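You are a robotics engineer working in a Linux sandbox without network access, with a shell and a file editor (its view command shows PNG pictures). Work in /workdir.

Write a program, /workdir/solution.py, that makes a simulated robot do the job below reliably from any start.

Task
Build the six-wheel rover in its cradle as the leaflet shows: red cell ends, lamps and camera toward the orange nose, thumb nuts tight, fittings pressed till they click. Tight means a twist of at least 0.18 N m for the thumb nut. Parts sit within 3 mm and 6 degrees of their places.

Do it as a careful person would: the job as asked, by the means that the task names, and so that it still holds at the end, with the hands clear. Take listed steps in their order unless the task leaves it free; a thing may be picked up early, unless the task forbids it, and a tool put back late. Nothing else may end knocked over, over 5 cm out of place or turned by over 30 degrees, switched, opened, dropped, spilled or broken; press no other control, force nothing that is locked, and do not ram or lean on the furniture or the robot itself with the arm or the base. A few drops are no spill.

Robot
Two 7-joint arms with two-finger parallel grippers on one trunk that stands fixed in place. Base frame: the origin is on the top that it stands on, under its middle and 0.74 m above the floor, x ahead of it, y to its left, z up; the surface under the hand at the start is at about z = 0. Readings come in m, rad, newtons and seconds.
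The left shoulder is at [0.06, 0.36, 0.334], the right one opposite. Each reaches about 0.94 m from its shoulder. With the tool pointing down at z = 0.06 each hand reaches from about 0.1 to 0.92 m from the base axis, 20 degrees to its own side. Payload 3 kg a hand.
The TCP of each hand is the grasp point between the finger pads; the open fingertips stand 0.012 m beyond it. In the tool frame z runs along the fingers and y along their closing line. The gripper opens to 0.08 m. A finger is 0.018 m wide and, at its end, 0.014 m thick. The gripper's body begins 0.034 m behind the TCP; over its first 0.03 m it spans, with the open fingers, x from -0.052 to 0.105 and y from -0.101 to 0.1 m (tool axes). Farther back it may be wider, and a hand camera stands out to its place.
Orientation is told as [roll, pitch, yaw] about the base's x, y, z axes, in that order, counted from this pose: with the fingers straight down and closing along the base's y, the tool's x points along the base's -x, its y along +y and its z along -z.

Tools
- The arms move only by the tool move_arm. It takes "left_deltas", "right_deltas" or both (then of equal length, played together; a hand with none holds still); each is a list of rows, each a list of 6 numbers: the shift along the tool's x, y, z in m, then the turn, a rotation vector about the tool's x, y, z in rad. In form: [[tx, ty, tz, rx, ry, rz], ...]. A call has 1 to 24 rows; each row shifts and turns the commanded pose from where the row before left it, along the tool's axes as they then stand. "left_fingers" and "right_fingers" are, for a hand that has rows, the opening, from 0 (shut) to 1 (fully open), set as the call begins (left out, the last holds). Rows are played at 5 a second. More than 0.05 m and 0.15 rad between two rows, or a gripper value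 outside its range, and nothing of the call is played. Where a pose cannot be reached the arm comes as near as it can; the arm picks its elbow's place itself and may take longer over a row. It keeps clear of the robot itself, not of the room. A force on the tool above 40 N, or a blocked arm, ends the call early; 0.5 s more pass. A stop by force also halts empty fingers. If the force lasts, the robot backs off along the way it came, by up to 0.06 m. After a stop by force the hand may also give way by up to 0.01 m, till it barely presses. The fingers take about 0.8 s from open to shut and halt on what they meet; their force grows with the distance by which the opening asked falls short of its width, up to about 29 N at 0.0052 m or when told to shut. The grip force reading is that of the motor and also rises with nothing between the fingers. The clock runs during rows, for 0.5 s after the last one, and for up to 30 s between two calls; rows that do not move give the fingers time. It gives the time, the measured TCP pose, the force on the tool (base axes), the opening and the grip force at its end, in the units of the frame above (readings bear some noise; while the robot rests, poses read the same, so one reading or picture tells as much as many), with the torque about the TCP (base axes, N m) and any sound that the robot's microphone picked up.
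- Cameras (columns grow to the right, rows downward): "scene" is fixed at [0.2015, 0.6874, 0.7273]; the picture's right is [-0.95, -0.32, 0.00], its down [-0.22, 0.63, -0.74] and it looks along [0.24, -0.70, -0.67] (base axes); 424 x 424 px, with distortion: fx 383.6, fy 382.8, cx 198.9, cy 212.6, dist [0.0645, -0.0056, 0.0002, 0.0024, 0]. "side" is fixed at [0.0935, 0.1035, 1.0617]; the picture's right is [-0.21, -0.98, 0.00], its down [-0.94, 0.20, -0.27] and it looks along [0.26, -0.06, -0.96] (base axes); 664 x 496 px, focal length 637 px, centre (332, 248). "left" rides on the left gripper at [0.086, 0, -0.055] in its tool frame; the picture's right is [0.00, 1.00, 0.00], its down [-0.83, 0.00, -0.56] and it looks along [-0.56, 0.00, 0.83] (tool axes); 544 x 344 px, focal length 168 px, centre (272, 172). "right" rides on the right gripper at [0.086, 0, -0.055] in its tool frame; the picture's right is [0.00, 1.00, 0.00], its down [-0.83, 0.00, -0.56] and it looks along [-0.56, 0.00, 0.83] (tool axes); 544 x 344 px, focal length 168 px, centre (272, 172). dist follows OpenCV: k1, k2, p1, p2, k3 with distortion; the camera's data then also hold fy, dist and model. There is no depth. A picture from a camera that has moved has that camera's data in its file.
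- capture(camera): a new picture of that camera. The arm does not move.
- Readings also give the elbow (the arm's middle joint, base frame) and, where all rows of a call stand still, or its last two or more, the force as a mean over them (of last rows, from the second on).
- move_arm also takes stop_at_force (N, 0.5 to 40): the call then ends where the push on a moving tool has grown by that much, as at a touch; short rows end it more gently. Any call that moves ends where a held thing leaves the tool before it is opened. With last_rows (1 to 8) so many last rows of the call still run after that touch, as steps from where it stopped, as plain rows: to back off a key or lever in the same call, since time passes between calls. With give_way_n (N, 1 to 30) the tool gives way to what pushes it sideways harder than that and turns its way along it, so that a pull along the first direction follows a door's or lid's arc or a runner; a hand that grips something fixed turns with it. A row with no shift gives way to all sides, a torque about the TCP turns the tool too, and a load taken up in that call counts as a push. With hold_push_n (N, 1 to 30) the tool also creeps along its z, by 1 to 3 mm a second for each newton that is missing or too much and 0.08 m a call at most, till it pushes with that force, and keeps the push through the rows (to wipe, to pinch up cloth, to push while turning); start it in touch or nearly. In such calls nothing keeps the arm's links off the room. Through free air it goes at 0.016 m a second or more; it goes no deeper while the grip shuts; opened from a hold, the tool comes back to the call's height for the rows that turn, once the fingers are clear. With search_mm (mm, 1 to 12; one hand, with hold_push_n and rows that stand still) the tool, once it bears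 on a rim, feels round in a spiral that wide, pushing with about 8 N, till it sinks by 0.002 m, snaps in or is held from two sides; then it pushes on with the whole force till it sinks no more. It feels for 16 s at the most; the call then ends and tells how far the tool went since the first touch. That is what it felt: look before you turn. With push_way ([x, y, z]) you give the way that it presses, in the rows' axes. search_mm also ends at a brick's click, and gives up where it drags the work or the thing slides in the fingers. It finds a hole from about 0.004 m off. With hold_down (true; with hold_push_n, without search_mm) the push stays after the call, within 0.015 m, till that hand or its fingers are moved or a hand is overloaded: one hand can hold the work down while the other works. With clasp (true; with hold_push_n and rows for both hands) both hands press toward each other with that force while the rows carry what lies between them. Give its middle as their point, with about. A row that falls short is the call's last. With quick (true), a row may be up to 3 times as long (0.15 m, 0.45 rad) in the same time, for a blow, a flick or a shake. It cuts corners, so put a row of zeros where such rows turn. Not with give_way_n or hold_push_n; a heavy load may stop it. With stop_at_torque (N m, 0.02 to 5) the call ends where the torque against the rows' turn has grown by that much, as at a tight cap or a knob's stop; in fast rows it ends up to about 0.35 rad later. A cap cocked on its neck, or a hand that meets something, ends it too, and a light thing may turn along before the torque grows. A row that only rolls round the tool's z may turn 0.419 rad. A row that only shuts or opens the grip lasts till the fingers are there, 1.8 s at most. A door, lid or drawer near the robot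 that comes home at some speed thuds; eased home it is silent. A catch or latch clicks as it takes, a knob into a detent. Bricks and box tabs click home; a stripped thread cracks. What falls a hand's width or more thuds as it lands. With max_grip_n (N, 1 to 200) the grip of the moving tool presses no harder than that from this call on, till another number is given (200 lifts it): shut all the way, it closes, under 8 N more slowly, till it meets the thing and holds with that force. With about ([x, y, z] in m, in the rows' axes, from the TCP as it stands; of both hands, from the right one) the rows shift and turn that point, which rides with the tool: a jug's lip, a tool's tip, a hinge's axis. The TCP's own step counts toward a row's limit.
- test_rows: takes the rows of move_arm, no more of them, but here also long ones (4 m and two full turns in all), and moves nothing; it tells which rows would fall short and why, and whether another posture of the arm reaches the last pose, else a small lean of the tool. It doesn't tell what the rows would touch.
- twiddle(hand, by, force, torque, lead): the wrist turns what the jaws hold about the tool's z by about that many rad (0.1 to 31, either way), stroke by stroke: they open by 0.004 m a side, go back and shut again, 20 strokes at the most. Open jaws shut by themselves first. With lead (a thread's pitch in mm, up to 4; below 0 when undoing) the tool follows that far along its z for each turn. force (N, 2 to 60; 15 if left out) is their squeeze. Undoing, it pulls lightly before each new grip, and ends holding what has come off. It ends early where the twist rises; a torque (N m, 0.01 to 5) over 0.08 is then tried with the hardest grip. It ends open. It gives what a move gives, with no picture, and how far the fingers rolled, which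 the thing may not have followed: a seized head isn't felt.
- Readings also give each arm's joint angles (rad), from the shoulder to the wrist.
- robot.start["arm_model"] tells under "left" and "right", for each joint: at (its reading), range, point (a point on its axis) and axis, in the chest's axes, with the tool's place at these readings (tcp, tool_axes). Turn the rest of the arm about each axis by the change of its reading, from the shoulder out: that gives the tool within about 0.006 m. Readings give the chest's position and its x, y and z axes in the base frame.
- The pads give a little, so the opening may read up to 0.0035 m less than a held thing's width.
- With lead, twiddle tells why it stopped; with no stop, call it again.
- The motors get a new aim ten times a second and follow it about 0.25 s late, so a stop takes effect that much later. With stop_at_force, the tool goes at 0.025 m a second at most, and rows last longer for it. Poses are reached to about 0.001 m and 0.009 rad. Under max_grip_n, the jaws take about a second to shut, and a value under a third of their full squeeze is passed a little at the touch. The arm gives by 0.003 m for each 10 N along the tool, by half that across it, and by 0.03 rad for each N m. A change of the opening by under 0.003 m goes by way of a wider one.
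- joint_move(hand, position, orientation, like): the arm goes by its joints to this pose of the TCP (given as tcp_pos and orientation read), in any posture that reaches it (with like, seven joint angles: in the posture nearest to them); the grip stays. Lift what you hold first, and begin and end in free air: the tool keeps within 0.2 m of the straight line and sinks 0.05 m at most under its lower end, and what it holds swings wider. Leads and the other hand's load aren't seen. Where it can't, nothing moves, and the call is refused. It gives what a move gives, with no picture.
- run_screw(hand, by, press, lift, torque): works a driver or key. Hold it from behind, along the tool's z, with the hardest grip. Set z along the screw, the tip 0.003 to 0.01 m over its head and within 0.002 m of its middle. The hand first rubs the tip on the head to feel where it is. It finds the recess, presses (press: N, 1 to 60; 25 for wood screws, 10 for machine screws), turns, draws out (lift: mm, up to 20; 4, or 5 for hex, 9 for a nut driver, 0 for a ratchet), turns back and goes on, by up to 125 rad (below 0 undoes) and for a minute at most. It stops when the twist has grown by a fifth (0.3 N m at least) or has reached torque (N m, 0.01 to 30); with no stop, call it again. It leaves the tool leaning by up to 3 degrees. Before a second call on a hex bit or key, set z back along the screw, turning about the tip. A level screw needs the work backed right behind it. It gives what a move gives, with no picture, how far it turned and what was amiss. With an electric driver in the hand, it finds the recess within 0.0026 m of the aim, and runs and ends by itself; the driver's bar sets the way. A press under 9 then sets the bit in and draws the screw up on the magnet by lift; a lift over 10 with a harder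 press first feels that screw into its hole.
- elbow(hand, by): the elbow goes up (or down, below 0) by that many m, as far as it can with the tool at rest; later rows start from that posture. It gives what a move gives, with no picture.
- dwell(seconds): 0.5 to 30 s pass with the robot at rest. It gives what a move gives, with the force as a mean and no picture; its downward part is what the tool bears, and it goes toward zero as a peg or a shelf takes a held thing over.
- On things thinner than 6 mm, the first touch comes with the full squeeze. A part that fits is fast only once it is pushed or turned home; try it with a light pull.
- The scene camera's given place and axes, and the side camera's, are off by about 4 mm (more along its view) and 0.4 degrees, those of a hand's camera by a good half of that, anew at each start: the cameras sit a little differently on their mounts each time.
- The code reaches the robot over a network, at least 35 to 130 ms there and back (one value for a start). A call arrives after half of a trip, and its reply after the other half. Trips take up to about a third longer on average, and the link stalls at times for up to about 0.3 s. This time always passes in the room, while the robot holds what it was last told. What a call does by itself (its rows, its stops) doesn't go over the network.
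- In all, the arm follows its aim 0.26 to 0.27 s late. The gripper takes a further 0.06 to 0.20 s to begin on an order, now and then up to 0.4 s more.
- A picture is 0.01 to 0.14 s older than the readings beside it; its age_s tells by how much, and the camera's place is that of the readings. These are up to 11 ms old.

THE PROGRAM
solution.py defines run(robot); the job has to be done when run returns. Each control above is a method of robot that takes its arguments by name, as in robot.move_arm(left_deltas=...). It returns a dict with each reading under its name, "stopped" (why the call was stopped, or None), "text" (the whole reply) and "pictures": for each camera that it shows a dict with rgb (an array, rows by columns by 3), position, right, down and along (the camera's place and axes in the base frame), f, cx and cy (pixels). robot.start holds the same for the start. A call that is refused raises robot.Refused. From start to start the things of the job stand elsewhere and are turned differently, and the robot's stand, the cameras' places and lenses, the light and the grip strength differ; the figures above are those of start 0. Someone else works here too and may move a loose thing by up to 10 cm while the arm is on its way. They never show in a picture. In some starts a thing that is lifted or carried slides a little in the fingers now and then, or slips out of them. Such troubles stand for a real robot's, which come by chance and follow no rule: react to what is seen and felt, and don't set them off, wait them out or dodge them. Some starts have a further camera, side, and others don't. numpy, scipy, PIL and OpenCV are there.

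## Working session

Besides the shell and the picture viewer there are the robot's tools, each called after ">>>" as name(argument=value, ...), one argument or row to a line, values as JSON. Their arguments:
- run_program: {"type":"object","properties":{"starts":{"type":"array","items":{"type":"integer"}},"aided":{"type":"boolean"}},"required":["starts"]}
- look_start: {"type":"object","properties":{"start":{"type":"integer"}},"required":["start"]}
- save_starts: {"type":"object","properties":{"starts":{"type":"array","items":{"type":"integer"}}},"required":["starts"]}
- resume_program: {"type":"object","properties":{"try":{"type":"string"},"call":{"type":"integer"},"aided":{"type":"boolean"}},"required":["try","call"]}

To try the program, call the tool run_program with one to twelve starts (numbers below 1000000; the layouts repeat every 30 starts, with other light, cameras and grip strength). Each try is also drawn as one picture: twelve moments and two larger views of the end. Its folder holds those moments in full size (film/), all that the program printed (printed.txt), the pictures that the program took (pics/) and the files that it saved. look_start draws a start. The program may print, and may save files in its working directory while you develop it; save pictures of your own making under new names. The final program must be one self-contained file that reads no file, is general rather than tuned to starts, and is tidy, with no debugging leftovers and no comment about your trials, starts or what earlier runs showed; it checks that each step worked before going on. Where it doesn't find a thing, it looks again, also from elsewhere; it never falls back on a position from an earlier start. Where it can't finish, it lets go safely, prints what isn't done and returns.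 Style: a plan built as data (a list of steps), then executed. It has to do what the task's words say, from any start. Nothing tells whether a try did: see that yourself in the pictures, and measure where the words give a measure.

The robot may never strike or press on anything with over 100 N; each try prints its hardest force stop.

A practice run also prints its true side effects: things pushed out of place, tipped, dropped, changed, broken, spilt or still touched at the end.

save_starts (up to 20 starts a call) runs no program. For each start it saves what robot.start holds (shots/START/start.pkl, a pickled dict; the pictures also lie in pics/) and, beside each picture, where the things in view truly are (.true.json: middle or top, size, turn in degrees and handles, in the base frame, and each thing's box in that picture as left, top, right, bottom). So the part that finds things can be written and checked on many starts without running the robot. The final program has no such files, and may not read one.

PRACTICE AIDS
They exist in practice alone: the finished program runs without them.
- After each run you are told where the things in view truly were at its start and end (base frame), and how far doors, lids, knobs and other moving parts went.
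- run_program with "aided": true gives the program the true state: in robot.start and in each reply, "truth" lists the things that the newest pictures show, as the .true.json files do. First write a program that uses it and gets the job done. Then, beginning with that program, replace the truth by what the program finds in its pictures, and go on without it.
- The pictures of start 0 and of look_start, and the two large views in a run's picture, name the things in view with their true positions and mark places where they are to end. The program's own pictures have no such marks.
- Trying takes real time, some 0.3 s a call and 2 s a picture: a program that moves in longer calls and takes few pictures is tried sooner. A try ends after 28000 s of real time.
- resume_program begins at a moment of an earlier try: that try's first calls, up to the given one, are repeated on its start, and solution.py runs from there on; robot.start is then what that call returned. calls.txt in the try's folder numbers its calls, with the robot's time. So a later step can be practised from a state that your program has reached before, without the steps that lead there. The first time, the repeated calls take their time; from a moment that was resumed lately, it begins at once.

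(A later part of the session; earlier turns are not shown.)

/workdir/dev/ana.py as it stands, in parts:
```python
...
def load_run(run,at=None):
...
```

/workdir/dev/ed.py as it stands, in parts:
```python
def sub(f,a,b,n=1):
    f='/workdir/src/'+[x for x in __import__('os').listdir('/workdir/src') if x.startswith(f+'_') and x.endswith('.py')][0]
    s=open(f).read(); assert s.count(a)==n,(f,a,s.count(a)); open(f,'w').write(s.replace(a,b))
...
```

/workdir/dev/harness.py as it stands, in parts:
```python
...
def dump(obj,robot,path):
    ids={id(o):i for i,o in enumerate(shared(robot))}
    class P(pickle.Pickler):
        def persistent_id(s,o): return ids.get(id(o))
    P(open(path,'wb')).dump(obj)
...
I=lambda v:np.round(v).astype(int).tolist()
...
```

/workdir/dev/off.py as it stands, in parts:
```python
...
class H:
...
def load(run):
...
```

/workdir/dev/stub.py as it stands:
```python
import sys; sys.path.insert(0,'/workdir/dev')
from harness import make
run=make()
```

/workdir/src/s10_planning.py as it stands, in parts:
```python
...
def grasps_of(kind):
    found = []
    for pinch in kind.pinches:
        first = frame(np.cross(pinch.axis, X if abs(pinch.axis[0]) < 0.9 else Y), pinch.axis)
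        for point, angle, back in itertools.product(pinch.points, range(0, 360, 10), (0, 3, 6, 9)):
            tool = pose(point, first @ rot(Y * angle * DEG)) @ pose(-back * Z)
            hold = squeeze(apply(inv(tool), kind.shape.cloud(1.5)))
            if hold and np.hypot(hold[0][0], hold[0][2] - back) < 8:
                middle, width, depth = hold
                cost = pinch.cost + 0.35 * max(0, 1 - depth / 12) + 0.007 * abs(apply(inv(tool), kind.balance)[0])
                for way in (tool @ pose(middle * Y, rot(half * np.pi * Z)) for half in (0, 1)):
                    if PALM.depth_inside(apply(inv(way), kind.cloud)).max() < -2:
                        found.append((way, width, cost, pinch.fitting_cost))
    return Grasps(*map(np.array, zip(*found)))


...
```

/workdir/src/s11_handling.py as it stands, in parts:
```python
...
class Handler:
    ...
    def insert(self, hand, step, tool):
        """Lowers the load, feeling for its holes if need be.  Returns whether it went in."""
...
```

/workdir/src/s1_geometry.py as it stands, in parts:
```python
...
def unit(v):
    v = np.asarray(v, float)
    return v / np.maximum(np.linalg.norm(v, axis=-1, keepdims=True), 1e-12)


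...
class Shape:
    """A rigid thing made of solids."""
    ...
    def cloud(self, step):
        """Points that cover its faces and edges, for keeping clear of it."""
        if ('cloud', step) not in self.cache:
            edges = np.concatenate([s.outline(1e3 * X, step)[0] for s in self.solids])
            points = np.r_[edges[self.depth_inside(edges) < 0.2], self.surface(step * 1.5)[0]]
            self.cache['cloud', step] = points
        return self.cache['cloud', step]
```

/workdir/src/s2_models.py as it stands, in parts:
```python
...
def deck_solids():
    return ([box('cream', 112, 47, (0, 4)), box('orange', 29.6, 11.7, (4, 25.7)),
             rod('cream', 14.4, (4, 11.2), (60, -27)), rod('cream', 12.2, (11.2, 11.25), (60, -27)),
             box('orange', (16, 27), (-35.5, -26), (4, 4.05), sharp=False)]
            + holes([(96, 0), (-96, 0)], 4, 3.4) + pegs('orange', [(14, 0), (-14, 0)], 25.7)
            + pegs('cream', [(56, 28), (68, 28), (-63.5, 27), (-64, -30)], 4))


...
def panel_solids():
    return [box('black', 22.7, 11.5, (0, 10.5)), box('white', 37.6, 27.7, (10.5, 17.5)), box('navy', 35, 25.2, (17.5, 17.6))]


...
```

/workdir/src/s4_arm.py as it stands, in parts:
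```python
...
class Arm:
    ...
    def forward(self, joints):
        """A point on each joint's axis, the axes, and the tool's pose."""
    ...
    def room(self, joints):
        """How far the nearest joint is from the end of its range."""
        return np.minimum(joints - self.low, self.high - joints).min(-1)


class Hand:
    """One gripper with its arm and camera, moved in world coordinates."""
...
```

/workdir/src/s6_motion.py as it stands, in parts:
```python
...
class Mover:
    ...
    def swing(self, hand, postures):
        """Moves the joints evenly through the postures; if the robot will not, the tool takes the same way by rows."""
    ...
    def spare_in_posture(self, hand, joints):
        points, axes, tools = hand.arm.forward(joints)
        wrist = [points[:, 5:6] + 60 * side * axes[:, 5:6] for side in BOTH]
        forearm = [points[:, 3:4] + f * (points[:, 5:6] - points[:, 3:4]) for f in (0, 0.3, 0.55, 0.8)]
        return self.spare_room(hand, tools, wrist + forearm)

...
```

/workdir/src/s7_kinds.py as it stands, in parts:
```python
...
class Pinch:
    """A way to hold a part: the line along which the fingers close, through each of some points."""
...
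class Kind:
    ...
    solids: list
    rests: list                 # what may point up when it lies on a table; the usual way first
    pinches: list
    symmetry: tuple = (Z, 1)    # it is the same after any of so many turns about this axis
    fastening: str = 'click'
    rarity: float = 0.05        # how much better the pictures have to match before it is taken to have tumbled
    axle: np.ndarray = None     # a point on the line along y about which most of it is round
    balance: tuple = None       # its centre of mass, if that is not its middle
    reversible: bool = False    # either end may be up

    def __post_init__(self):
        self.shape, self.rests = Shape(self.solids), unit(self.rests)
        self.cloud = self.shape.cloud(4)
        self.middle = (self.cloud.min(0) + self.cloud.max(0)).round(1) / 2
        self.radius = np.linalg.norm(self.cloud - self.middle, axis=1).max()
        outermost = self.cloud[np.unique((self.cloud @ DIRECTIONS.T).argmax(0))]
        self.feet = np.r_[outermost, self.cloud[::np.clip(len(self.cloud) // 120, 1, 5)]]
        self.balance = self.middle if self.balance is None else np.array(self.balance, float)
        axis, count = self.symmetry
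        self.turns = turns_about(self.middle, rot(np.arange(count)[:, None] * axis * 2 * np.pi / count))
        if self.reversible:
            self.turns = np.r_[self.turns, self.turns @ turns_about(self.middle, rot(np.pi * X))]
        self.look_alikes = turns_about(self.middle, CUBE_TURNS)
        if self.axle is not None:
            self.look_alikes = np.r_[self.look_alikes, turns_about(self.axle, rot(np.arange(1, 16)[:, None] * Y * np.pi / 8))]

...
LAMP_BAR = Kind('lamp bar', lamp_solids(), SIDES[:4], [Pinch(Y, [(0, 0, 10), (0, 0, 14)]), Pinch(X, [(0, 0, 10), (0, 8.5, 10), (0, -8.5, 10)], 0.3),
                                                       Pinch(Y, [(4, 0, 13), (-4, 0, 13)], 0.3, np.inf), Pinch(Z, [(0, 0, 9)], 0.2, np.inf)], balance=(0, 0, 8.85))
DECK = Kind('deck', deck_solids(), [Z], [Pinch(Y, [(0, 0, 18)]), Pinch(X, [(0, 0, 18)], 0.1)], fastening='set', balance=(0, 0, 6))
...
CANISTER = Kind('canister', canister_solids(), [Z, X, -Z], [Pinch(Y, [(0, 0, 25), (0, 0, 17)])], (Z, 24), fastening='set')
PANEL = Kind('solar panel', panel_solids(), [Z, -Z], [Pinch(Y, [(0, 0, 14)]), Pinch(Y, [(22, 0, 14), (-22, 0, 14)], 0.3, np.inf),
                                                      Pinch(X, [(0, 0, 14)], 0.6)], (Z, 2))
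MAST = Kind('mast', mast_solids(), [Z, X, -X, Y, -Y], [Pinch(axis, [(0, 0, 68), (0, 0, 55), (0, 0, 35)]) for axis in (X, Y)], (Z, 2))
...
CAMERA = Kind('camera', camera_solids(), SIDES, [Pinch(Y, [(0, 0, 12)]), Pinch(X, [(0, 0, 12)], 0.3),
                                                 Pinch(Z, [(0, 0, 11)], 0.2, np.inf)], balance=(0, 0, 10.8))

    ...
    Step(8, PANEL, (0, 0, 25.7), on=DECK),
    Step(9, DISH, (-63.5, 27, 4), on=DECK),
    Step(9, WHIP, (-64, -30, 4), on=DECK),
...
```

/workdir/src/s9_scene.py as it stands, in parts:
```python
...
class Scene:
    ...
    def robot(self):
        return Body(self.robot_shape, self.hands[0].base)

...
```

```bash
cd /workdir && cat dev/ana.py dev/off.py dev/at.py; grep -n "#166 \|#165 \|#164 " runs/030_start3/log.txt | cut -c1-700; python dev/at.py 030_start3 165
```

```text
"""views of a harness run, with the calibration of its snapshots"""
from off import *
import harness
from harness import *
def load_run(run,at=None):
    d=sorted(glob.glob(f"/workdir/runs/{run}*"),key=len)[0]; C=calls(d); snaps=sorted(int(f.split('_')[-1][:-4]) for f in glob.glob(d+'/snap_*.pkl'))
    n=max([s for s in snaps if at is None or s<=at] or snaps[:1])
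    class Rb: Refused=Exception
    job=restore(Rb,f'{d}/snap_{n}.pkl'); H={h.name:h for h in job.hands}; first=int(re.search(r'^#(\d+)',open(d+'/log.txt').read(),re.M).group(1))-1
    def view(k):
        for name,kw,r in C[1:k-first+1]:
            if not isinstance(r,str) and name not in('capture','test_rows'):
                for h in H.values(): h.note(r)
        return View(H[kw['camera']],r['pictures'][kw['camera']])
    return job,view,[k+first for k,c in enumerate(C) if c[0]=='capture'],{k+first:c for k,c in enumerate(C)}
def raw(v): return u8(v)
"""offline helpers: recorded pictures as Views"""
import sys,glob,pickle,time,json; sys.path[:0]=['/workdir/src','/workdir/tools','/workdir/dev']
from s3_vision import *
np.set_printoptions(suppress=True,precision=2,linewidth=160)
def rd_pose(r,h): return pose(1000*np.array(r[h+'_tcp_pos']),Rotation.from_euler('xyz',r[h+'_orientation']).as_matrix()@TOOL_DOWN)
def pic_pose(p): return pose(1000*np.array(p['position']),rot(rotvec(np.stack([p['right'],p['down'],p['along']],1))))
class H:
    def __init__(s,name,n):
        st=pickle.load(open(f'/workdir/shots/{n%30}/start.pkl','rb'))
        s.name=name; s.opening=80; s.mount_error=pose(); s.base=pose()
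def station(n):
    T=[t for c in('side','scene','left','right') for t in json.load(open(f'/workdir/shots/{n%30}/pics/000_{c}.true.json'))['things'] if t['name']=='camera mast'][0]['centre']
    return pose((T[0]*1000-150,T[1]*1000+180,0),rot(-90*DEG*Z))
def load(run):
    d=glob.glob(f'/workdir/runs/{run}')[0]; n=int(d.split('start')[-1])
    S=pickle.load(open(d+'/shots.pkl','rb')); hands={h:H(h,n) for h in('left','right')}
    for h in hands.values():
        h.base=inv(station(n))
        M=[untwist(inv(rd_pose(s['read'],h.name))@pic_pose(s['pic'])) for s in S if s['cam']==h.name]
        if M:
            h.mount=pose((85.65,0,-54.5),twist(np.median(M,0))[:3,:3])
            h.camera_bias=np.median([(pic_pose(s['pic'])-rd_pose(s['read'],h.name)@h.mount)[:3,3] for s in S if s['cam']==h.name],0)
    V=[]
    for s in S:
        h=hands[s['cam']]; h.opening=1000*s['read'][h.name+'_opening']; v=View(h,s['pic']); v.tag=s['tag']; v.joints=np.array(s['read'][h.name+'_joint angles']); v.truth=s.get('truth'); V.append(v)
    return n,hands,V
def u8(v): return (255*(v.rgb/255.)**0.8).astype(np.uint8)
def over(v,bodies,sc=2,step=2.):
    im=cv2.resize(u8(v),None,fx=sc,fy=sc,interpolation=cv2.INTER_CUBIC)
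    near,_=v.draw(bodies); near=cv2.erode(near,np.ones((3,3)))
    for b in bodies:
        eye=apply(inv(b.place),v.camera[:3,3]); 
        if not any(s.sharp for s in b.shape.solids): continue
        P=apply(b.place,b.shape.outline(eye,step)[0]); uv,z=v.project(P)
        k=(z>10)&(v.read(near,uv)*(z-1.5)<1); uv=np.rint((uv[k]+0.5)*sc-0.5).astype(int); uv=uv[(uv>=0).all(1)&(uv<im.shape[1::-1]).all(1)]
        im[uv[:,1],uv[:,0]]=(255,255,0)
    return im
def zoom(v,c,half,n=240,bodies=(),step=None):
    C=v.camera; d=unit(c-C[:3,3]); D=np.linalg.norm(c-C[:3,3]); up=Z if abs(d[2])<0.97 else Y
    r=unit(np.cross(d,up)); dn=np.cross(d,r); g=(np.arange(n)-(n-1)/2)/(n/2)*half
    uv=v.project(c+g[None,:,None]*r+g[:,None,None]*dn)[0].astype(np.float32)
    im=cv2.remap(u8(v),uv[...,0],uv[...,1],cv2.INTER_CUBIC)
    for b in bodies:
        eye=apply(inv(b.place),C[:3,3]); P=np.concatenate([s.outline(eye,step or half/20)[0] for s in b.shape.solids])
        P=P[b.shape.cast(eye,unit(P-eye))[0]>np.linalg.norm(P-eye,axis=1)-0.8]; q=apply(b.place,P)-C[:3,3]
        uv=np.rint(np.c_[q@r,q@dn]/(q@d)[:,None]*D/half*n/2+(n-1)/2).astype(int); uv=uv[(uv>=0).all(1)&(uv<n).all(1)]
        im[uv[:,1],uv[:,0]]=(255,255,0)
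    return im
def label(im,t): cv2.putText(im,str(t),(3,14),0,0.45,(255,0,255),1); return im
def save(rows,name='a'):
    rows=[r for r in rows if len(r)]
    W=max(sum(i.shape[1] for i in r) for r in rows)
    cv2.imwrite(f'/workdir/v/{name}.png',np.vstack([np.pad(np.hstack(r),((0,0),(0,W-sum(i.shape[1] for i in r)),(0,0))) for r in rows])[:,:,::-1])
def grid(ims,cols,name='a'): save([ims[i:i+cols] for i in range(0,len(ims),cols)],name)
def calib(hands,V,tags=('high','cal'),show=True):
    sh=Shape(chassis_solids()+cradle_solids())
    for h in hands.values():
        vs=[v for v in V if v.hand is h and v.tag in tags]; t=time.time(); b=h.base
        s=calibrate(h,vs,sh); x=untwist(h.mount_error); y=untwist(b@inv(h.base))
        if show: print(h.name,'sup %.2f'%s,'mount',x[:3],x[3:]/DEG,'station',y[:3],y[3:]/DEG,'%.1fs'%(time.time()-t))
def replay(run,cal=None):
    from rec import calls
    from s4_arm import Hand
    d=glob.glob(f'/workdir/runs/{run}*')[0]; n=int(d.split('start')[-1]); C=calls(d)
    class Rb: start=C[0][2]
    hands={h:Hand(Rb,h) for h in('left','right')}; V=[]
    for h in hands.values(): h.base,h.mount_error=pickle.load(open(cal or f'/workdir/dev/cal{n}.pkl','rb'))[h.name]
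    for k,(name,kw,r) in enumerate(C[1:]):
        if isinstance(r,str) or name=='test_rows': continue
        if name=='capture': v=View(hands[kw['camera']],r['pictures'][kw['camera']]); v.call=k+1; v.truth=r.get('truth'); V.append(v)
        else:
            for h in hands.values(): h.note(r)
    return hands,V
def replay2(d):
    from rec import calls
    from s4_arm import Hand
    d=glob.glob(f'/workdir/runs/{d}')[0]; n=int(d.split('start')[-1]); C=calls(d)
    class Rb: start=C[0][2]
    hands={h:Hand(Rb,h) for h in('left','right')}; V=[]
    for h in hands.values(): h.base=inv(station(n))
    for k,(name,kw,r) in enumerate(C[1:]):
        if isinstance(r,str) or name=='test_rows': continue
        if name=='capture': v=View(hands[kw['camera']],r['pictures'][kw['camera']]); v.call=k+1; v.truth=r.get('truth'); V.append(v)
        else:
            for h in hands.values(): h.note(r)
    return n,hands,V
"""at.py RUN N: the call number for resume_program"""
import sys,re
print(int(sys.argv[2])-sum(int(m)<=int(sys.argv[2]) for m in re.findall(r'^#(\d+) \w+ REFUSED',open(f'/workdir/runs/{sys.argv[1]}/log.txt').read(),re.M)))
247:#164 t=252.7 move_arm right=2 -> [392.5, -49.3, 98.2] F [0.1, -0.4, -0.2] op 33.4 
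248:#165 pic 50 right
252:#166 t=254.7 move_arm right=1 stop_at_force=8.0 -> [388.4, -48.7, 78.1] F [0.1, -0.3, -0.9] op 33.4 stopped in row 1 (right hand): force
161
```

```bash
cd /workdir/dev && cat > /tmp/w1.py <<'E'
import sys; sys.path.insert(0,'/workdir/dev')
from ana import *
for run,k in (('030_start3',166),('030_start14',229),('030_start1_',0)):
    if not k: break
    job,view,pics,C=load_run(run,k-1)
    print(C[k][1]); print(C[k][2]['text'][:900]); print(C[k-2][2]['text'][:500])
E
python /tmp/w1.py
```

```text
{'right_deltas': [[-0.002471307325700472, 5.602811603949093e-05, 0.024088444073836753, 0.0010160297181226767, -0.018595982598258055, 0.003055347412278847]], 'stop_at_force': 8.0}
time_s: 254.7
left_tcp_pos: [0.2708, 0.3614, 0.7623]
left_orientation: [-0.004, -0.737, 0.002]
left_ft_force: [0.6, 0.3, -0.2]
left_wrist_torque: [-0.01, 0.0, 0.02]
left_opening: 0.0366
left_gripper_force: 0.2
left_joint angles: [0.351, -1.1, -0.049, 1.983, -0.25, 1.541, 0.227]
left_elbow: [-0.1683, 0.4468, 0.5533]
right_tcp_pos: [0.3884, -0.0487, 0.0781]
right_orientation: [-0.005, -0.016, -3.129]
right_ft_force: [0.1, -0.3, -0.9]
right_wrist_torque: [-0.01, 0.02, 0.01]
right_opening: 0.0334
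right_gripper_force: 21.9
right_joint angles: [0.705, 0.251, 0.049, 2.545, 0.003, 0.353, -2.405]
right_elbow: [0.181, -0.2514, 0.6197]
right joints allow a turn about the tool's z of: [5.236, -1.92]
chest position: [0.0001, -0.0001, 0.3339]
chest axes: [[1.0, 0.0, 0.0], [0.0, 1.0, 0.0], [0.0, 0.0, 1.0]]
stopped in row 1 (right hand): the force on the tool changed by as much as was asked; the command
time_s: 252.7
left_tcp_pos: [0.2708, 0.3614, 0.7623]
left_orientation: [-0.004, -0.737, 0.002]
left_ft_force: [-0.6, -0.1, 0.4]
left_wrist_torque: [0.01, 0.0, 0.01]
left_opening: 0.0366
left_gripper_force: 0.2
left_joint angles: [0.351, -1.1, -0.049, 1.983, -0.25, 1.541, 0.227]
left_elbow: [-0.1683, 0.4468, 0.5533]
right_tcp_pos: [0.3925, -0.0493, 0.0982]
right_orientation: [0.0, 0.003, -3.129]
right_ft_force: [0.1, -0.4, -0.2]
right_wrist_torque: [0.0, 0.0, -0.05]
right_opening: 0.0334
right_gr
{'right_deltas': [[-0.008933252522683531, -0.0007032570503884372, 0.026467069362356526, -0.011871194383114857, 0.12832040354932694, 0.023060907092671775]], 'stop_at_force': 8.0}
time_s: 377.6
left_tcp_pos: [0.2719, 0.3591, 0.761]
left_orientation: [0.004, -0.738, -0.003]
left_ft_force: [0.1, 0.3, 0.6]
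left_wrist_torque: [-0.01, -0.02, 0.0]
left_opening: 0.0359
left_gripper_force: 0.0
left_joint angles: [-0.223, -1.098, 0.033, 1.995, 0.161, 1.513, -0.147]
left_elbow: [-0.1794, 0.3029, 0.5536]
right_tcp_pos: [0.2881, 0.0379, 0.0973]
right_orientation: [-0.007, 0.377, 1.555]
right_ft_force: [1.1, 0.3, 1.7]
right_wrist_torque: [0.01, -0.01, 0.05]
right_opening: 0.0195
right_gripper_force: 37.6
right_joint angles: [1.072, 0.318, 0.028, 2.286, -0.229, 0.888, -0.279]
right_elbow: [0.1456, -0.2006, 0.6084]
right joints allow a turn about the tool's z of: [2.443, -3.491]
chest position: [-0.0, 0.0002, 0.334]
chest axes: [[1.0, 0.0, 0.0], [0.0, 1.0, 0.0], [0.0, 0.0, 1.0]]
stopped in row 1 (right hand): the force on the tool changed by as much as was asked; the commanded p
time_s: 375.8
left_tcp_pos: [0.2719, 0.3591, 0.761]
left_orientation: [0.004, -0.738, -0.002]
left_ft_force: [-0.2, -0.2, 0.6]
left_wrist_torque: [0.03, 0.0, 0.01]
left_opening: 0.0359
left_gripper_force: 0.1
left_joint angles: [-0.223, -1.098, 0.033, 1.995, 0.161, 1.513, -0.147]
left_elbow: [-0.1794, 0.3029, 0.5536]
right_tcp_pos: [0.2874, 0.0365, 0.1177]
right_orientation: [-0.005, 0.281, 1.581]
right_ft_force: [-0.1, 0.0, -1.0]
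right_wrist_torque: [-0.01, -0.02, -0.05]
right_opening: 0.0195
r
```

```bash
cd /workdir && cat > solution.py <<'E'
import numpy as np
def run(robot):
    def show(r,t): print(t,(1000*np.array(r['right_tcp_pos'])).round(1).tolist(),r['right_ft_force'],r['right_wrist_torque'],(r.get('stopped') or '')[:40])
    r=robot.move_arm(right_deltas=[[0]*6]*2); show(r,'start')
    row=np.array([-0.002471307325700472, 5.602811603949093e-05, 0.024088444073836753, 0.0010160297181226767, -0.018595982598258055, 0.003055347412278847])
    r=robot.move_arm(right_deltas=[row.tolist()],stop_at_force=8); show(r,'same'); print(r['text'][-600:])
    r=robot.move_arm(right_deltas=[[0,0,-0.008,0,0,0]]); show(r,'up')
    for k in range(8):
        r=robot.move_arm(right_deltas=[[0,0,0.0015,0,0,0],[0]*6,[0]*6]); show(r,k)
    robot.capture(camera='right'); robot.capture(camera='scene')
E
ls runs/030_start3 | head -5
```

```text
calls.pkl
calls.txt
film
film.png
log.txt
```

>>> resume_program(
  try="030_start3",
  call=161,
)

```text
start 3: the program ran to its end; ended at 271 s after 13 calls; force stops 0; side effects: rv drive is still touched; picture: runs/033_start3/film.png
truly, at the start (base frame, m): rover deck middle [0.495, -0.05, 0.036], turned -90.0 degrees; sample canister middle [0.259, -0.139, 0.027], turned -148.0 degrees; green cell middle [0.216, 0.052, 0.017], turned 13.0 degrees; green cell middle [0.468, 0.108, 0.019], turned 48.0 degrees; yellow wheel unit middle [0.377, 0.158, 0.039], turned 13.0 degrees; yellow wheel unit middle [0.518, 0.305, 0.039], turned 17.0 degrees; yellow wheel unit middle [0.604, 0.227, 0.023], turned -90.0 degrees; blue wheel unit middle [0.402, -0.34, 0.039], turned -176.0 degrees; blue wheel unit middle [0.229, -0.072, 0.039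], turned -23.0 degrees; blue wheel unit middle [0.362, -0.451, 0.027], turned -178.0 degrees; headlamp bar middle [0.491, -0.457, 0.009], turned -112.0 degrees; rear bumper middle [0.247, 0.185, 0.018], turned 102.0 degrees; thumb nut middle [0.248, 0.272, 0.017], turned 68.0 degrees; thumb nut middle [0.362, 0.313, 0.017], turned 65.0 degrees; camera mast middle [0.5, -0.23, 0.055], turned -90.0 degrees; rover camera middle [0.233, -0.291, 0.021], turned 45.0 degrees
truly, at the end (base frame, m): rover deck middle [0.495, -0.05, 0.036], turned -90.0 degrees; sample canister middle [0.259, -0.139, 0.027], turned -148.0 degrees; green cell middle [0.35, -0.09, 0.049], turned -90.0 degrees; green cell middle [0.35, -0.01, 0.052], turned -90.0 degrees; yellow wheel unit middle [0.377, 0.158, 0.039], turned 13.0 degrees; yellow wheel unit middle [0.518, 0.305, 0.039], turned 17.0 degrees; yellow wheel unit middle [0.604, 0.227, 0.023], turned -90.0 degrees; blue wheel unit middle [0.397, 0.021, 0.048], turned -89.0 degrees; blue wheel unit middle [0.397, -0.119, 0.048], turned -88.0 degrees; blue wheel unit middle [0.397, -0.048, 0.058], turned -89.0 degrees; headlamp bar middle [0.491, -0.457, 0.009], turned -112.0 degrees; rear bumper middle [0.247, 0.185, 0.018], turned 102.0 degrees; thumb nut middle [0.248, 0.272, 0.017], turned 68.0 degrees; thumb nut middle [0.362, 0.313, 0.017], turned 65.0 degrees; camera mast middle [0.5, -0.23, 0.055], turned -90.0 degrees; rover camera middle [0.233, -0.291, 0.021], turned 45.0 degrees
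start [391.9, -49.7, 98.6] [0.7, -0.1, -0.5] [-0.04, 0.03, -0.03] 
same [390.6, -49.8, 74.8] [-1.1, -0.1, -0.7] [0.01, 0.05, 0.02] 
 0.0
left_joint angles: [0.365, -1.101, -0.051, 1.984, -0.262, 1.543, 0.236]
left_elbow: [-0.1695, 0.4499, 0.5527]
right_tcp_pos: [0.3906, -0.0498, 0.0748]
right_orientation: [-0.003, -0.014, -3.131]
right_ft_force: [-1.1, -0.1, -0.7]
right_wrist_torque: [0.01, 0.05, 0.02]
right_opening: 0.0335
right_gripper_force: 20.5
right_joint angles: [0.691, 0.265, 0.056, 2.539, -0.007, 0.346, -2.4]
right_elbow: [0.1809, -0.2541, 0.6196]
right joints allow a turn about the tool's z of: [5.236, -1.92]
chest position: [0.0001, -0.0001, 0.3339]
chest axes: [[1.0, 0.0, 0.0], [0.0, 1.0, 0.0], [0.0, 0.0, 1.0]]
up [391.0, -49.8, 82.0] [0.4, 0.7, -0.8] [0.01, -0.03, -0.02] 
0 [389.6, -49.7, 81.1] [1.3, 0.6, 0.1] [-0.01, -0.02, 0.0] 
1 [389.8, -49.7, 79.4] [0.8, 0.6, -0.3] [0.0, 0.0, -0.03] 
2 [390.2, -49.4, 77.6] [1.0, 0.6, -0.4] [0.0, -0.02, -0.01] 
3 [390.0, -49.0, 76.4] [-0.8, -0.1, 0.9] [-0.02, 0.0, 0.01] 
4 [390.1, -49.2, 75.2] [1.2, 0.0, -0.6] [0.04, 0.0, -0.03] 
5 [388.9, -48.8, 74.1] [0.4, -0.2, -0.6] [-0.02, -0.02, 0.01] 
6 [390.1, -48.3, 72.3] [0.2, -0.2, -0.6] [-0.03, 0.02, 0.02] 
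7 [390.1, -48.6, 70.7] [-0.1, -0.5, -1.4] [0.01, 0.0, 0.0]
```

```bash
cd /workdir && cp dev/stub.py solution.py && cat dev/ed.py && grep -n "shape\.cloud\|\.cloud" src/s8_finding.py src/s3_vision.py | cut -c1-170; grep -n "DECK_TOP\|DECK_FOOT" src/*.py | cut -c1-120; python - <<'E'
import pickle
s=pickle.load(open('/workdir/shots/0/start.pkl','rb')); print(s['arm_model']['left']['range'])
E
grep -h "REFUSED" runs/030_*/log.txt | sed 's/#[0-9]* //' | cut -c1-150 | sort | uniq -c
```

```text
def sub(f,a,b,n=1):
    f='/workdir/src/'+[x for x in __import__('os').listdir('/workdir/src') if x.startswith(f+'_') and x.endswith('.py')][0]
    s=open(f).read(); assert s.count(a)==n,(f,a,s.count(a)); open(f,'w').write(s.replace(a,b))
def fn(f,name,new):
    """replaces a function or method"""
    import re
    f='/workdir/src/'+[x for x in __import__('os').listdir('/workdir/src') if x.startswith(f+'_') and x.endswith('.py')][0]
    s=open(f).read(); m=list(re.finditer(r'^( *)def '+name+r'\(',s,re.M)); assert len(m)==1,(name,len(m)); m=m[0]
    e=re.compile(r'\n\n+(?= {0,%d}\S)|\n*\Z'%len(m.group(1))).search(s,m.end())
    open(f,'w').write(s[:m.start()]+new.strip('\n')+s[e.start():] if new.strip() else s[:m.start()].rstrip('\n')+s[e.start():])
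src/s2_models.py:9:MAT_TOP, PLATE_TOP, BLOCK_TOP, DECK_FOOT, DECK_TOP = 10.0, 36.0, 48.0, 63.0, 67.0
src/s2_models.py:29:                   rod('teal', 7, (z, DECK_FOOT), (96 * e, 0)),
src/s2_models.py:30:                   rod('steel', 3, (DECK_FOOT, z + 41), (96 * e, 0)),
src/s2_models.py:33:        solids += [box('teal', (92.2 * e, 99.8 * e), (34.2 * f, 41.8 * f), (z, DECK_FOOT)) for f in 
src/s7_kinds.py:199:    Step(6, DECK, (0, 0, DECK_FOOT)),
[[-2.86234, 2.86234], [-1.72788, 1.72788], [-2.86234, 2.86234], [0.10472, 3.03687], [-2.86234, 2.86234], [-0.57596, 3.12414], [-3.64774, 2.07694]]
     99 joint_move REFUSED it found no way there; nothing moved
```

```bash
cd /workdir && cat > /tmp/e1.py <<'E'
import sys; sys.path.insert(0,'/workdir/dev')
from ed import *
sub('s2',"MAT_TOP, PLATE_TOP, BLOCK_TOP, DECK_FOOT, DECK_TOP = 10.0, 36.0, 48.0, 63.0, 67.0","MAT_TOP, PLATE_TOP, BLOCK_TOP, DECK_FOOT = 10.0, 36.0, 48.0, 63.4")
sub('s2',"(0, 10.5)), box('white', 37.6, 27.7, (10.5, 17.5)), box('navy', 35, 25.2, (17.5, 17.6))","(0, 13)), box('white', 37.6, 27.7, (13, 20)), box('navy', 35, 25.2, (20, 20.1))")
sub('s2',"(-63.5, 27), (-64, -30)","(-64, 29.5), (-64, -30)")
sub('s7',"""[Pinch(Y, [(0, 0, 14)]), Pinch(Y, [(22, 0, 14), (-22, 0, 14)], 0.3, np.inf),
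                                                      Pinch(X, [(0, 0, 14)], 0.6)], (Z, 2))""","""[Pinch(Y, [(0, 0, 16.5)]), Pinch(Y, [(22, 0, 16.5), (-22, 0, 16.5)], 0.3, np.inf),
                                                      Pinch(X, [(0, 0, 16.5)], 0.6)], (Z, 2))""")
sub('s7',"(-63.5, 27, 4)","(-64, 29.5, 4)")
sub('s7',"""    reversible: bool = False    # either end may be up
""","""    reversible: bool = False    # either end may be up
    bearing: int = None         # only so many of its solids are hard; the others, its lenses, yield
""")
sub('s7',"""        self.shape, self.rests = Shape(self.solids), unit(self.rests)
        self.cloud = self.shape.cloud(4)
""","""        self.shape, self.core, self.rests = Shape(self.solids), Shape(self.solids[:self.bearing]), unit(self.rests)
        self.cloud = self.core.cloud(4)
""")
sub('s7',"""Pinch(Z, [(0, 0, 9)], 0.2, np.inf)], balance=(0, 0, 8.85))""","""Pinch(Z, [(0, 0, 9)], 0.2, np.inf)], bearing=1)""")
sub('s7',"""Pinch(Z, [(0, 0, 11)], 0.2, np.inf)], balance=(0, 0, 10.8))""","""Pinch(Z, [(0, 0, 11)], 0.2, np.inf)], bearing=1)""")
sub('s10',"kind.shape.cloud(1.5)","kind.core.cloud(1.5)")
E
python /tmp/e1.py; sed -n 1,244p src/s8_finding.py
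```

```text
from s7_kinds import *  # SECTION

# ======================================================================================
# Finding the parts.  A pose is judged by how much better its colours explain the
# pictures than what is known to be there already.
# ======================================================================================

FULL_MARK = 100     # of a pixel that has the part's colour and not the background's
CONVINCING = 0.5    # merit of a guess


def colour_misfits(logs):
    """For each colour and pixel, by how much that colour fits worse than the best one."""
    costs = np.empty((len(PALETTE) + 1,) + logs.shape[:2], np.float32)
    for cost, (rgb, *spreads) in zip(costs, PALETTE.values()):
        mean = np.log(rgb)
        strength, brightness = unit(mean - mean.mean() + [0.01, 0, -0.01]), np.full(3, 1 / 3)
        paling = 0.3 * np.linalg.norm(mean - mean.mean()) * brightness
        axes = np.array([brightness, strength + paling, np.cross(unit([1, 1, 1]), strength)]) / np.array(spreads)[:, None]
        off = cv2.transform(logs, np.c_[axes, -axes @ mean])
        cost[:] = 4.5 * cv2.log(1 + cv2.transform(off * off, np.full((1, 3), 1 / 6))) + 0.6 * np.log(spreads).sum()
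    costs[-1] = costs[:-1].min(0)
    return ((costs - costs[-1]) * (FULL_MARK / 2.5)).clip(0, 2 * FULL_MARK).astype(np.uint8)


class Sight:
    """A picture beside what is known to be in it."""

    def __init__(self, view, bodies):
        self.view, self.to_camera = view, inv(view.camera)
        self.cover = np.zeros(view.free.shape, np.float32)
        self.expected = np.full(view.free.shape, len(COLOURS), np.uint8)
        self.add(bodies)

    def add(self, bodies):
        view = self.view
        nearness, index = view.draw(bodies)
        nearer = nearness > self.cover
        self.cover[nearer] = nearness[nearer]
        self.expected[nearer] = colour_numbers([s for body in bodies for s in body.shape.solids])[index[nearer]]
        if view.misfits is None:
            logs = np.log(view.rgb + np.float32(4))
            plain = view.free & np.isin(self.expected, [COLOURS.index(c) for c in ('grey', 'table', 'wood', 'teal', 'cream')])
            nominal = np.log([rgb for rgb, *_ in PALETTE.values()])
            light = np.median(logs[plain][::5] - nominal[self.expected[plain][::5]], 0) if plain.any() else np.zeros(3)
            view.misfits = colour_misfits(logs - light.astype(np.float32))
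        border = cv2.morphologyEx(self.expected, cv2.MORPH_GRADIENT, np.ones((3, 3), np.uint8)) > 0
        self.unexplained = np.take_along_axis(view.misfits, self.expected[None], 0)[0].clip(0, FULL_MARK) * ~border

    def marks(self, colours, v, u):
        return (self.unexplained[v, u].astype(np.int16) - self.view.misfits[colours, v, u]).clip(-FULL_MARK) / np.float32(FULL_MARK)

    def spot(self, points):
        """For points in the camera's frame: row, column, depth, and whether nothing hides them."""
        pixels, depth = self.view.pixels(points)
        u = (pixels[..., 0] + 0.5).clip(0, self.view.width - 1).astype(np.intp)
        v = (pixels[..., 1] + 0.5).clip(0, self.view.height - 1).astype(np.intp)
        return v, u, depth, self.view.free[v, u] & (self.cover[v, u] * (depth - 3) < 1) & (depth > 20)

    def shows(self, point, radius):
        """How well the picture shows a ball at the point: the share that is in sight over the distance."""
        around = point + radius * 0.7 * DIRECTIONS[:100:3]
        return self.spot(apply(self.to_camera, around))[3].mean() / np.linalg.norm(self.view.camera[:3, 3] - point)

    def score(self, kind, poses):
        """For each pose, the sum of the marks over the pixels that the part would show in, and their number."""
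        points, colours, shown = kind.samples
        seen_from = (self.to_camera @ poses).astype(np.float32)
        eyes = inv(seen_from)[:, :3, 3] - kind.middle
        v, u, depth, visible = self.spot(apply(seen_from, points))
        areas = shown[(eyes @ DIRECTIONS.T).argmax(1)] * visible * (self.view.focal / depth.clip(20)) ** 2
        return np.array([(areas * self.marks(colours, v, u)).sum(1), areas.sum(1)])

    def favours(self, kind, a, b):
        """The marks for pose a less those for pose b, over the pixels in which the two differ."""
        (near_a, in_a), (near_b, in_b) = (self.view.draw([Body(kind.shape, place)]) for place in (a, b))
        colours = np.r_[colour_numbers(kind.solids), len(COLOURS) + 1]
        differ = cv2.erode((colours[in_a] != colours[in_b]).view(np.uint8), np.ones((2, 2), np.uint8)) > 0
        differ &= self.view.free & (self.cover < np.maximum(near_a, near_b))
        for_a, for_b = (self.marks(colours[index[differ & (index >= 0)]], *np.nonzero(differ & (index >= 0))).sum()
                        for index in (in_a, in_b))
        return for_a - for_b

    def belies(self, part):
        """Whether the part should show plainly, and other colours show in its place."""
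        points, colours, shown = part.kind.samples
        seen_from = self.to_camera @ part.place
        v, u, depth, visible = self.spot(apply(seen_from, points))
        areas = shown[(DIRECTIONS @ (inv(seen_from)[:3, 3] - part.kind.middle)).argmax()] * (colours < len(COLOURS))
        pixels = areas * visible * (self.view.focal / depth.clip(20)) ** 2
        plain = pixels.sum() > 70 and (areas * visible).sum() > 0.6 * areas.sum()
        return plain and np.average(self.view.misfits[colours, v, u].clip(0, FULL_MARK), weights=pixels) > 0.7 * FULL_MARK

    def tally(self, kind, place):
        """Sums over the pixels that the part would show in, most of them colour by colour."""
        nearness, index = self.view.draw([Body(kind.shape, place)])
        outline = (index >= 0) & self.view.free
        v, u = np.nonzero(outline & (self.cover * (1 - 3 * nearness) < nearness))
        colours = colour_numbers(kind.solids)[index[v, u]]
        marks, misfits = self.marks(colours, v, u), self.view.misfits[colours, v, u].clip(0, FULL_MARK) / FULL_MARK
        inner, outer = (cv2.dilate((index >= 0).view(np.uint8), np.ones((n, n), np.uint8)) for n in (3, 9))
        around = self.marks(kind.shares.argmax(), *np.nonzero((outer > inner) & self.view.free)).clip(0)
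        return dict(areas=np.bincount(colours, None, len(COLOURS) + 1), misfits=np.bincount(colours, misfits, len(COLOURS) + 1),
                    marks=marks.sum(), gains=marks.clip(0).sum(), outline=outline.sum(), around=len(around), spill=around.sum())


@dataclass
class Guess:
    """A pose that a part may have."""
    kind: Kind
    place: np.ndarray
    score: float        # by which guesses from the same pictures are ranked
    match: float        # how well the colours fit, 0 to 1
    support: float      # the share of its edges that were found
    lead: float = 0.0   # by how many pixels it beats the same outline the other way round

    @property
    def merit(self):
        return self.match * self.support


class Finder:
    """Finds parts in some pictures, lying on the given ground."""

    def __init__(self, sights, ground):
        self.sights, self.ground, self.random = sights, ground, np.random.default_rng(0)

    def likely_spots(self, kind, low, high, count):
        """Places between two corners at which the pictures show the kind's colours."""
        grid = np.stack(np.meshgrid(*(np.arange(a, b, 4.0) for a, b in zip(low, high)), [0], indexing='ij'), -1)[:, :, 0]
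        grid[..., 2] = self.ground.at(grid)
        present, size, seen = np.nonzero(kind.shares)[0], max(4, int(kind.radius / 3)), 0
        for height in (8, 20, 32):
            marks, weights = 0, 1e-3
            for sight in self.sights:
                v, u, depth, visible = sight.spot(apply(sight.to_camera, grid + height * Z))
                marks = marks + sight.marks(present[:, None, None], v, u).clip(-0.4) * visible / depth
                weights = weights + visible / depth
            seen = np.maximum(seen, ndimage.uniform_filter((marks / weights).clip(0), (1, size, size)))
        merit = (seen ** 0.5 * kind.shares[present, None, None] ** 0.3).sum(0) * (grid[..., 2] < 100)
        grid[..., 2] += min(0.55 * kind.radius, 22)
        spots = []
        for i, j in sorted(np.argwhere((merit == ndimage.maximum_filter(merit, size + 2)) & (merit > 0)), key=lambda ij: -merit[tuple(ij)]):
            if len(spots) < count and all(np.linalg.norm(grid[i, j] - spot) > 15 for spot in spots):
                spots.append(grid[i, j])
        return spots

    def sights_of(self, point, radius, count=5):
        ranked = sorted(((sight.shows(point, radius), k) for k, sight in enumerate(self.sights)), reverse=True)
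        return [self.sights[k] for quality, k in ranked[:count] if quality > 0]

    def climb(self, kind, poses, sights, shift, turn, rounds, keep):
        """The best of the poses, each bettered by random steps that grow smaller, and their scores."""
        def judge(candidates):
            candidates = self.ground.lowered(candidates, kind.feet)
            marks, area = sum(sight.score(kind, candidates) for sight in sights)
            return candidates, marks - kind.oddness(candidates) * area

        poses, scores = judge(poses)
        turn = turn * min(1, 45 / kind.radius)
        for k in range(rounds):
            best = np.argsort(-scores)[:max(3, round(keep * 0.8 ** k))]
            poses, scores, n = poses[best], scores[best], len(best) * 14
            steps = self.random.normal(size=(n, 6)) * (self.random.random((n, 6)) < (0.7, 0.7, 0, 0.35, 0.35, 0.6)) * 0.78 ** k
            parents = np.repeat(poses, 14, 0)
            middles = parents[:, :3, :3] @ kind.middle + parents[:, :3, 3]
            children, marks = judge(pose(middles + steps[:, :3] * shift, rot(steps[:, 3:] * turn)) @ pose(-middles) @ parents)
            fittest = marks.reshape(-1, 14).argmax(1) + 14 * np.arange(len(best))
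            better = marks[fittest] > scores
            poses[better], scores[better] = children[fittest[better]], marks[fittest[better]]
        return poses[np.argsort(-scores)], np.sort(scores)[::-1]

    def rough(self, kind, spot, sights):
        """Good poses near the spot, of all ways to lie, and their scores."""
        ways = [rot(Z * yaw) @ up_to_z(up) for up in kind.rests for yaw in np.arange(24) * np.pi / 12]
        ways = np.resize(ways, (max(2 * len(ways), 450), 3, 3))
        ways = np.r_[ways, Rotation.random(100, self.random).as_matrix()]
        middles = spot + self.random.normal(size=(len(ways), 3)) * 0.25 * kind.radius
        return self.climb(kind, pose(middles - ways @ kind.marker, ways), sights, 0.15 * kind.radius, 0.2, 9, 24)

    def judged(self, kind, place, sights, support, doubt=0.0):
        tallies = [sight.tally(kind, place) for sight in sights]
        sums = {key: sum(tally[key] for tally in tallies) for key in tallies[0]}
        area, main = max(sums['areas'].sum(), 1), kind.shares > 0.15
        tests = [1.3 - 1.3 * (sums['misfits'] / (sums['areas'] + 0.05 * area)).max(),   # each colour is the right one
                 0.5 + (3 * sums['areas'][:-1][main] / area / kind.shares[main]).min(),     # no main colour is turned away
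                 5 * sums['gains'] / area,                                              # it explains something new
                 1.3 - 1.5 * sums['spill'] / max(sums['around'], 1),                    # its colour ends where it ends
                 2 * area / max(sums['outline'], 1)]                                    # it is not hidden
        score = sums['marks'] + (0.3 * support - kind.oddness(place) - doubt) * area
        return Guess(kind, place, score, np.clip(tests, 0, 1).prod(), support)

    def polish(self, kind, place, sights):
        """The guess that the edges in the pictures make of a pose that is nearly right."""
        def fitted(start, lift, lean, reaches):
            lowest = kind.feet[np.argsort(kind.feet @ start[2, :3])[:4]].mean(0)
            belief = stiffness_at(inv(start) @ pose(apply(start, lowest)), (6, 6, lift), (lean, lean, 8))
            return fit_edges(Body(kind.shape, start), [s.view for s in sights], [s.cover for s in sights], belief, reaches)

        place, _ = fitted(self.ground.lowered(place[None], kind.feet)[0], 2, 8, (4, 3, 2))
        as_seen, at_rest = self.ground.lowered(place[None], kind.feet)[0], self.ground.toppled(place[None], kind.feet, kind.balance)[0]
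        unsteady = gap(as_seen, at_rest)[1] > 0.08
        place, support = fitted(at_rest, 0.3, 2, (3, 2, 1.5, 1.5))
        guesses = [self.judged(kind, place, sights, support)]
        if unsteady:
            place, support = fitted(as_seen, 0.3, 8, (2, 1.5, 1.5))
            guesses.append(self.judged(kind, place, sights, support, doubt=0.03))
        return max(guesses, key=lambda guess: guess.score)

    def best_way_round(self, kind, poses, sights):
        """The best guess among the poses and the other ways round of the first of them."""
        finalists = []
        for place in self.climb(kind, np.r_[poses, poses[0] @ kind.look_alikes], sights, 2.0, 0.1, 5, 28)[0]:
            if len(finalists) < 4 and all(kind.apart(place, other)[1] > 0.5 for other in finalists):
                finalists.append(place)
        best = max((self.polish(kind, place, sights) for place in finalists), key=lambda guess: guess.score)
        for last in (False, True):
            leads = [sum(sight.favours(kind, best.place, best.place @ flip) for sight in sights) for flip in kind.flips]
            best.lead = min(leads, default=np.inf)
            if best.lead >= 0 or last:
                return best
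            best = self.polish(kind, best.place @ kind.flips[np.argmin(leads)], sights)

    def search(self, kind, low, high, others=(), count=6):
        """The best guess between two corners, or None.  Other kinds that share its colours may win its spot."""
        tries, best = [], None
        for spot in self.likely_spots(kind, low, high, count):
            sights = self.sights_of(spot, kind.radius)
            if sights:
                poses, scores = self.rough(kind, spot, sights)
                area = sum(sight.score(kind, poses[:1])[1, 0] for sight in sights)
                tries.append((scores[0] / (area + 300), scores[0], poses, sights))
        rivals = [k for k in dict.fromkeys(others) if k is not kind and np.minimum(k.shares, kind.shares).sum() > 0.2]
        for _, score, poses, sights in sorted(tries, key=lambda t: -t[0])[:3]:
            guesses = [self.best_way_round(kind, poses, sights)]
            for rival in rivals:
                rival_poses, scores = self.rough(rival, apply(poses[0], kind.marker), sights)
                if scores[0] > 0.9 * score:
                    guesses.append(self.best_way_round(rival, rival_poses, sights))
            guess = max(guesses, key=lambda g: g.score)
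            best = guess if best is None or guess.merit > best.merit else best
            if best.merit > CONVINCING:
                break
        return best
```

```bash
cd /workdir/dev && cat > /tmp/w2.py <<'E'
import sys; sys.path.insert(0,'/workdir/dev')
from ana import *
import collections
rows=[]
for d in sorted(glob.glob('/workdir/runs/030_*')):
    job,view,pics,C=load_run(d.split('/')[-1]); H={h.name:h for h in job.hands}; last=None
    for k,(name,kw,r) in C.items():
        if name=='joint_move':
            h=H[kw['hand']]; q0=np.array(last[h.name+'_joint angles']); q1=np.array(kw['like']); path=np.linspace(q0,q1,25)
            T=h.arm.forward(path)[2]; P=T[:,:3,3]; off=np.linalg.norm(P-np.linspace(P[0],P[-1],25),axis=1).max()
            o='right' if h.name=='left' else 'left'
            rows.append((isinstance(r,str),d[-7:],k,h.name[0],q0,q1,off,P[:,2].min()-P[[0,-1],2].min(),job.mover.spare_in_posture(h,path).min(),P[0],P[-1],np.array(last[o+'_tcp_pos'])*1000,h.arm.room(q1)))
        if not isinstance(r,str) and 'left_tcp_pos' in r: last=r
pickle.dump(rows,open('/tmp/jm.pkl','wb'))
ref=[r for r in rows if r[0]]; print(len(rows),len(ref))
topark=lambda r:np.abs(r[5]-PARKED).max()<0.3
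print('to parked',sum(map(topark,rows)),sum(map(topark,ref)))
for r in [r for r in ref if not topark(r)][::3]: print(r[1],r[2],r[3],r[4].round(1),r[5].round(1),'off %.0f sink %.0f spare %.0f'%r[6:9],I(r[9]),I(r[10]))
print()
for r in [r for r in ref if topark(r)][::6]: print(r[1],r[2],r[3],r[4].round(1),r[5].round(1),'off %.0f sink %.0f spare %.0f'%r[6:9],I(r[9]),I(r[10]))
E
python /tmp/w2.py
```

```text
1306 99
to parked 98 98
start11 355 l [ 1.2 -0.3  0.1  3.  -0.4  1.  -1.1] [ 1.2 -0.2 -0.   2.8 -0.2  0.7 -3.4] off 7 sink -0 spare 48 [173, 179, 140] [184, 77, 132]

_start0 3 r [ 0.4 -0.3  0.1  2.4  0.   1.1  0.5] [ 0.  -1.1  0.   2.   0.   1.5  0. ] off 77 sink 0 spare 165 [450, -150, 359] [270, -360, 761]
_start0 124 r [ 0.5 -0.3  0.1  2.   0.5  1.1 -1.1] [-0.  -1.1  0.   2.   0.   1.5  0. ] off 67 sink 0 spare 182 [456, 4, 534] [270, -360, 761]
_start0 174 r [ 0.5 -0.3  0.1  2.   0.5  1.1 -1.1] [-0.  -1.1  0.   2.   0.   1.5  0. ] off 70 sink 0 spare 182 [451, 18, 537] [270, -360, 761]
_start0 222 r [ 0.5 -0.3  0.1  2.   0.5  1.1 -1.1] [-0.  -1.1  0.   2.   0.   1.5  0. ] off 70 sink 0 spare 182 [452, 19, 539] [270, -360, 761]
_start0 270 r [ 0.5 -0.3  0.1  2.   0.5  1.1 -1.1] [-0.  -1.1  0.   2.   0.   1.5  0. ] off 69 sink 0 spare 182 [452, 18, 538] [270, -360, 761]
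_start0 318 r [ 0.5 -0.3  0.1  2.   0.5  1.1 -1.1] [-0.  -1.1  0.   2.   0.   1.5  0. ] off 70 sink 0 spare 182 [452, 18, 536] [270, -360, 761]
_start0 366 r [ 0.5 -0.3  0.1  2.   0.5  1.1 -1.1] [-0.  -1.1  0.   2.   0.   1.5  0. ] off 69 sink 0 spare 182 [451, 17, 539] [270, -360, 761]
_start1 29 l [ 0.2 -0.6  0.1  2.4 -0.4  1.  -0.7] [-0.  -1.1  0.   2.  -0.   1.5 -0. ] off 40 sink 0 spare 166 [499, 283, 510] [270, 360, 761]
_start1 344 l [ 0.  -0.6 -0.   2.4 -0.   1.3 -1.6] [-0.  -1.1  0.   2.  -0.   1.5 -0. ] off 43 sink 0 spare 161 [438, 374, 430] [270, 360, 761]
start11 159 l [ 0.6 -0.  -0.   1.4  0.1  1.6 -1.3] [-0.  -1.1 -0.   2.  -0.   1.5 -0. ] off 74 sink 0 spare 182 [522, 26, 633] [270, 360, 761]
start11 676 l [ 0.4 -0.3  0.   1.8  0.1  1.2 -0.4] [-0.  -1.1 -0.   2.  -0.   1.5 -0. ] off 49 sink 0 spare 182 [523, 100, 640] [270, 360, 761]
start14 329 r [ 0.5 -0.4  0.1  2.3  0.4  0.8 -0.6] [-0.  -1.1  0.   2.   0.   1.5  0. ] off 64 sink 0 spare 175 [465, -43, 500] [270, -360, 761]
_start2 28 l [ 0.2 -0.6  0.   2.4 -0.4  1.  -0.7] [-0.  -1.1 -0.   2.   0.   1.5 -0. ] off 40 sink 0 spare 166 [500, 286, 511] [270, 360, 761]
start20 235 r [ 0.6 -0.4  0.1  2.1  0.5  1.1 -1.1] [-0.  -1.1 -0.   2.  -0.   1.5 -0. ] off 67 sink 0 spare 182 [421, 2, 516] [270, -360, 761]
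_start3 264 l [ 0.1 -0.4  0.1  2.2  0.2  0.8 -0.3] [-0.  -1.1 -0.   2.  -0.   1.5 -0. ] off 42 sink 0 spare 182 [572, 269, 519] [270, 360, 761]
_start3 680 l [ 0.6 -0.3 -0.   1.8 -0.1  1.5 -0.2] [-0.  -1.1 -0.   2.  -0.   1.5 -0. ] off 52 sink 0 spare 182 [486, 134, 571] [270, 360, 761]
_start4 205 l [ 0.  -0.6 -0.1  2.4 -0.   1.3 -1.6] [ 0.  -1.1  0.   2.   0.   1.5  0. ] off 45 sink 0 spare 160 [440, 385, 422] [270, 360, 761]
```

```bash
cd /workdir && cat > solution.py <<'E'
import sys; sys.path[:0]=['/workdir/src']
from s6_motion import *
def run(robot):
    h=Hand(robot,'right'); home=np.array([0.4,-0.3,0.1,2.4,0,1.1,0.5])
    for q in ([0,-1.1,0,2.0,0,1.5,0],[0,-1.1,0,2.3,0,1.5,0],[0,-1.1,0,2.3,0,1.9,0],[0,-1.1,0,2.0,0,2.2,0],[0,-0.9,0,2.0,0,1.5,0],[0,-0.7,0,2.0,0,1.5,0],[0,-1.1,0,2.6,0,1.2,0],[0,-1.1,0,2.0,0,1.0,0]):
        q=np.array(q,float); a=h.swing(home); b=h.swing(q); T=h.arm.forward(q[None])[2][0]
        print(q,a,b,T[:3,3].round(),T[:3,2].round(2),h.joints.round(2))
E
```

```text
(no output)
```

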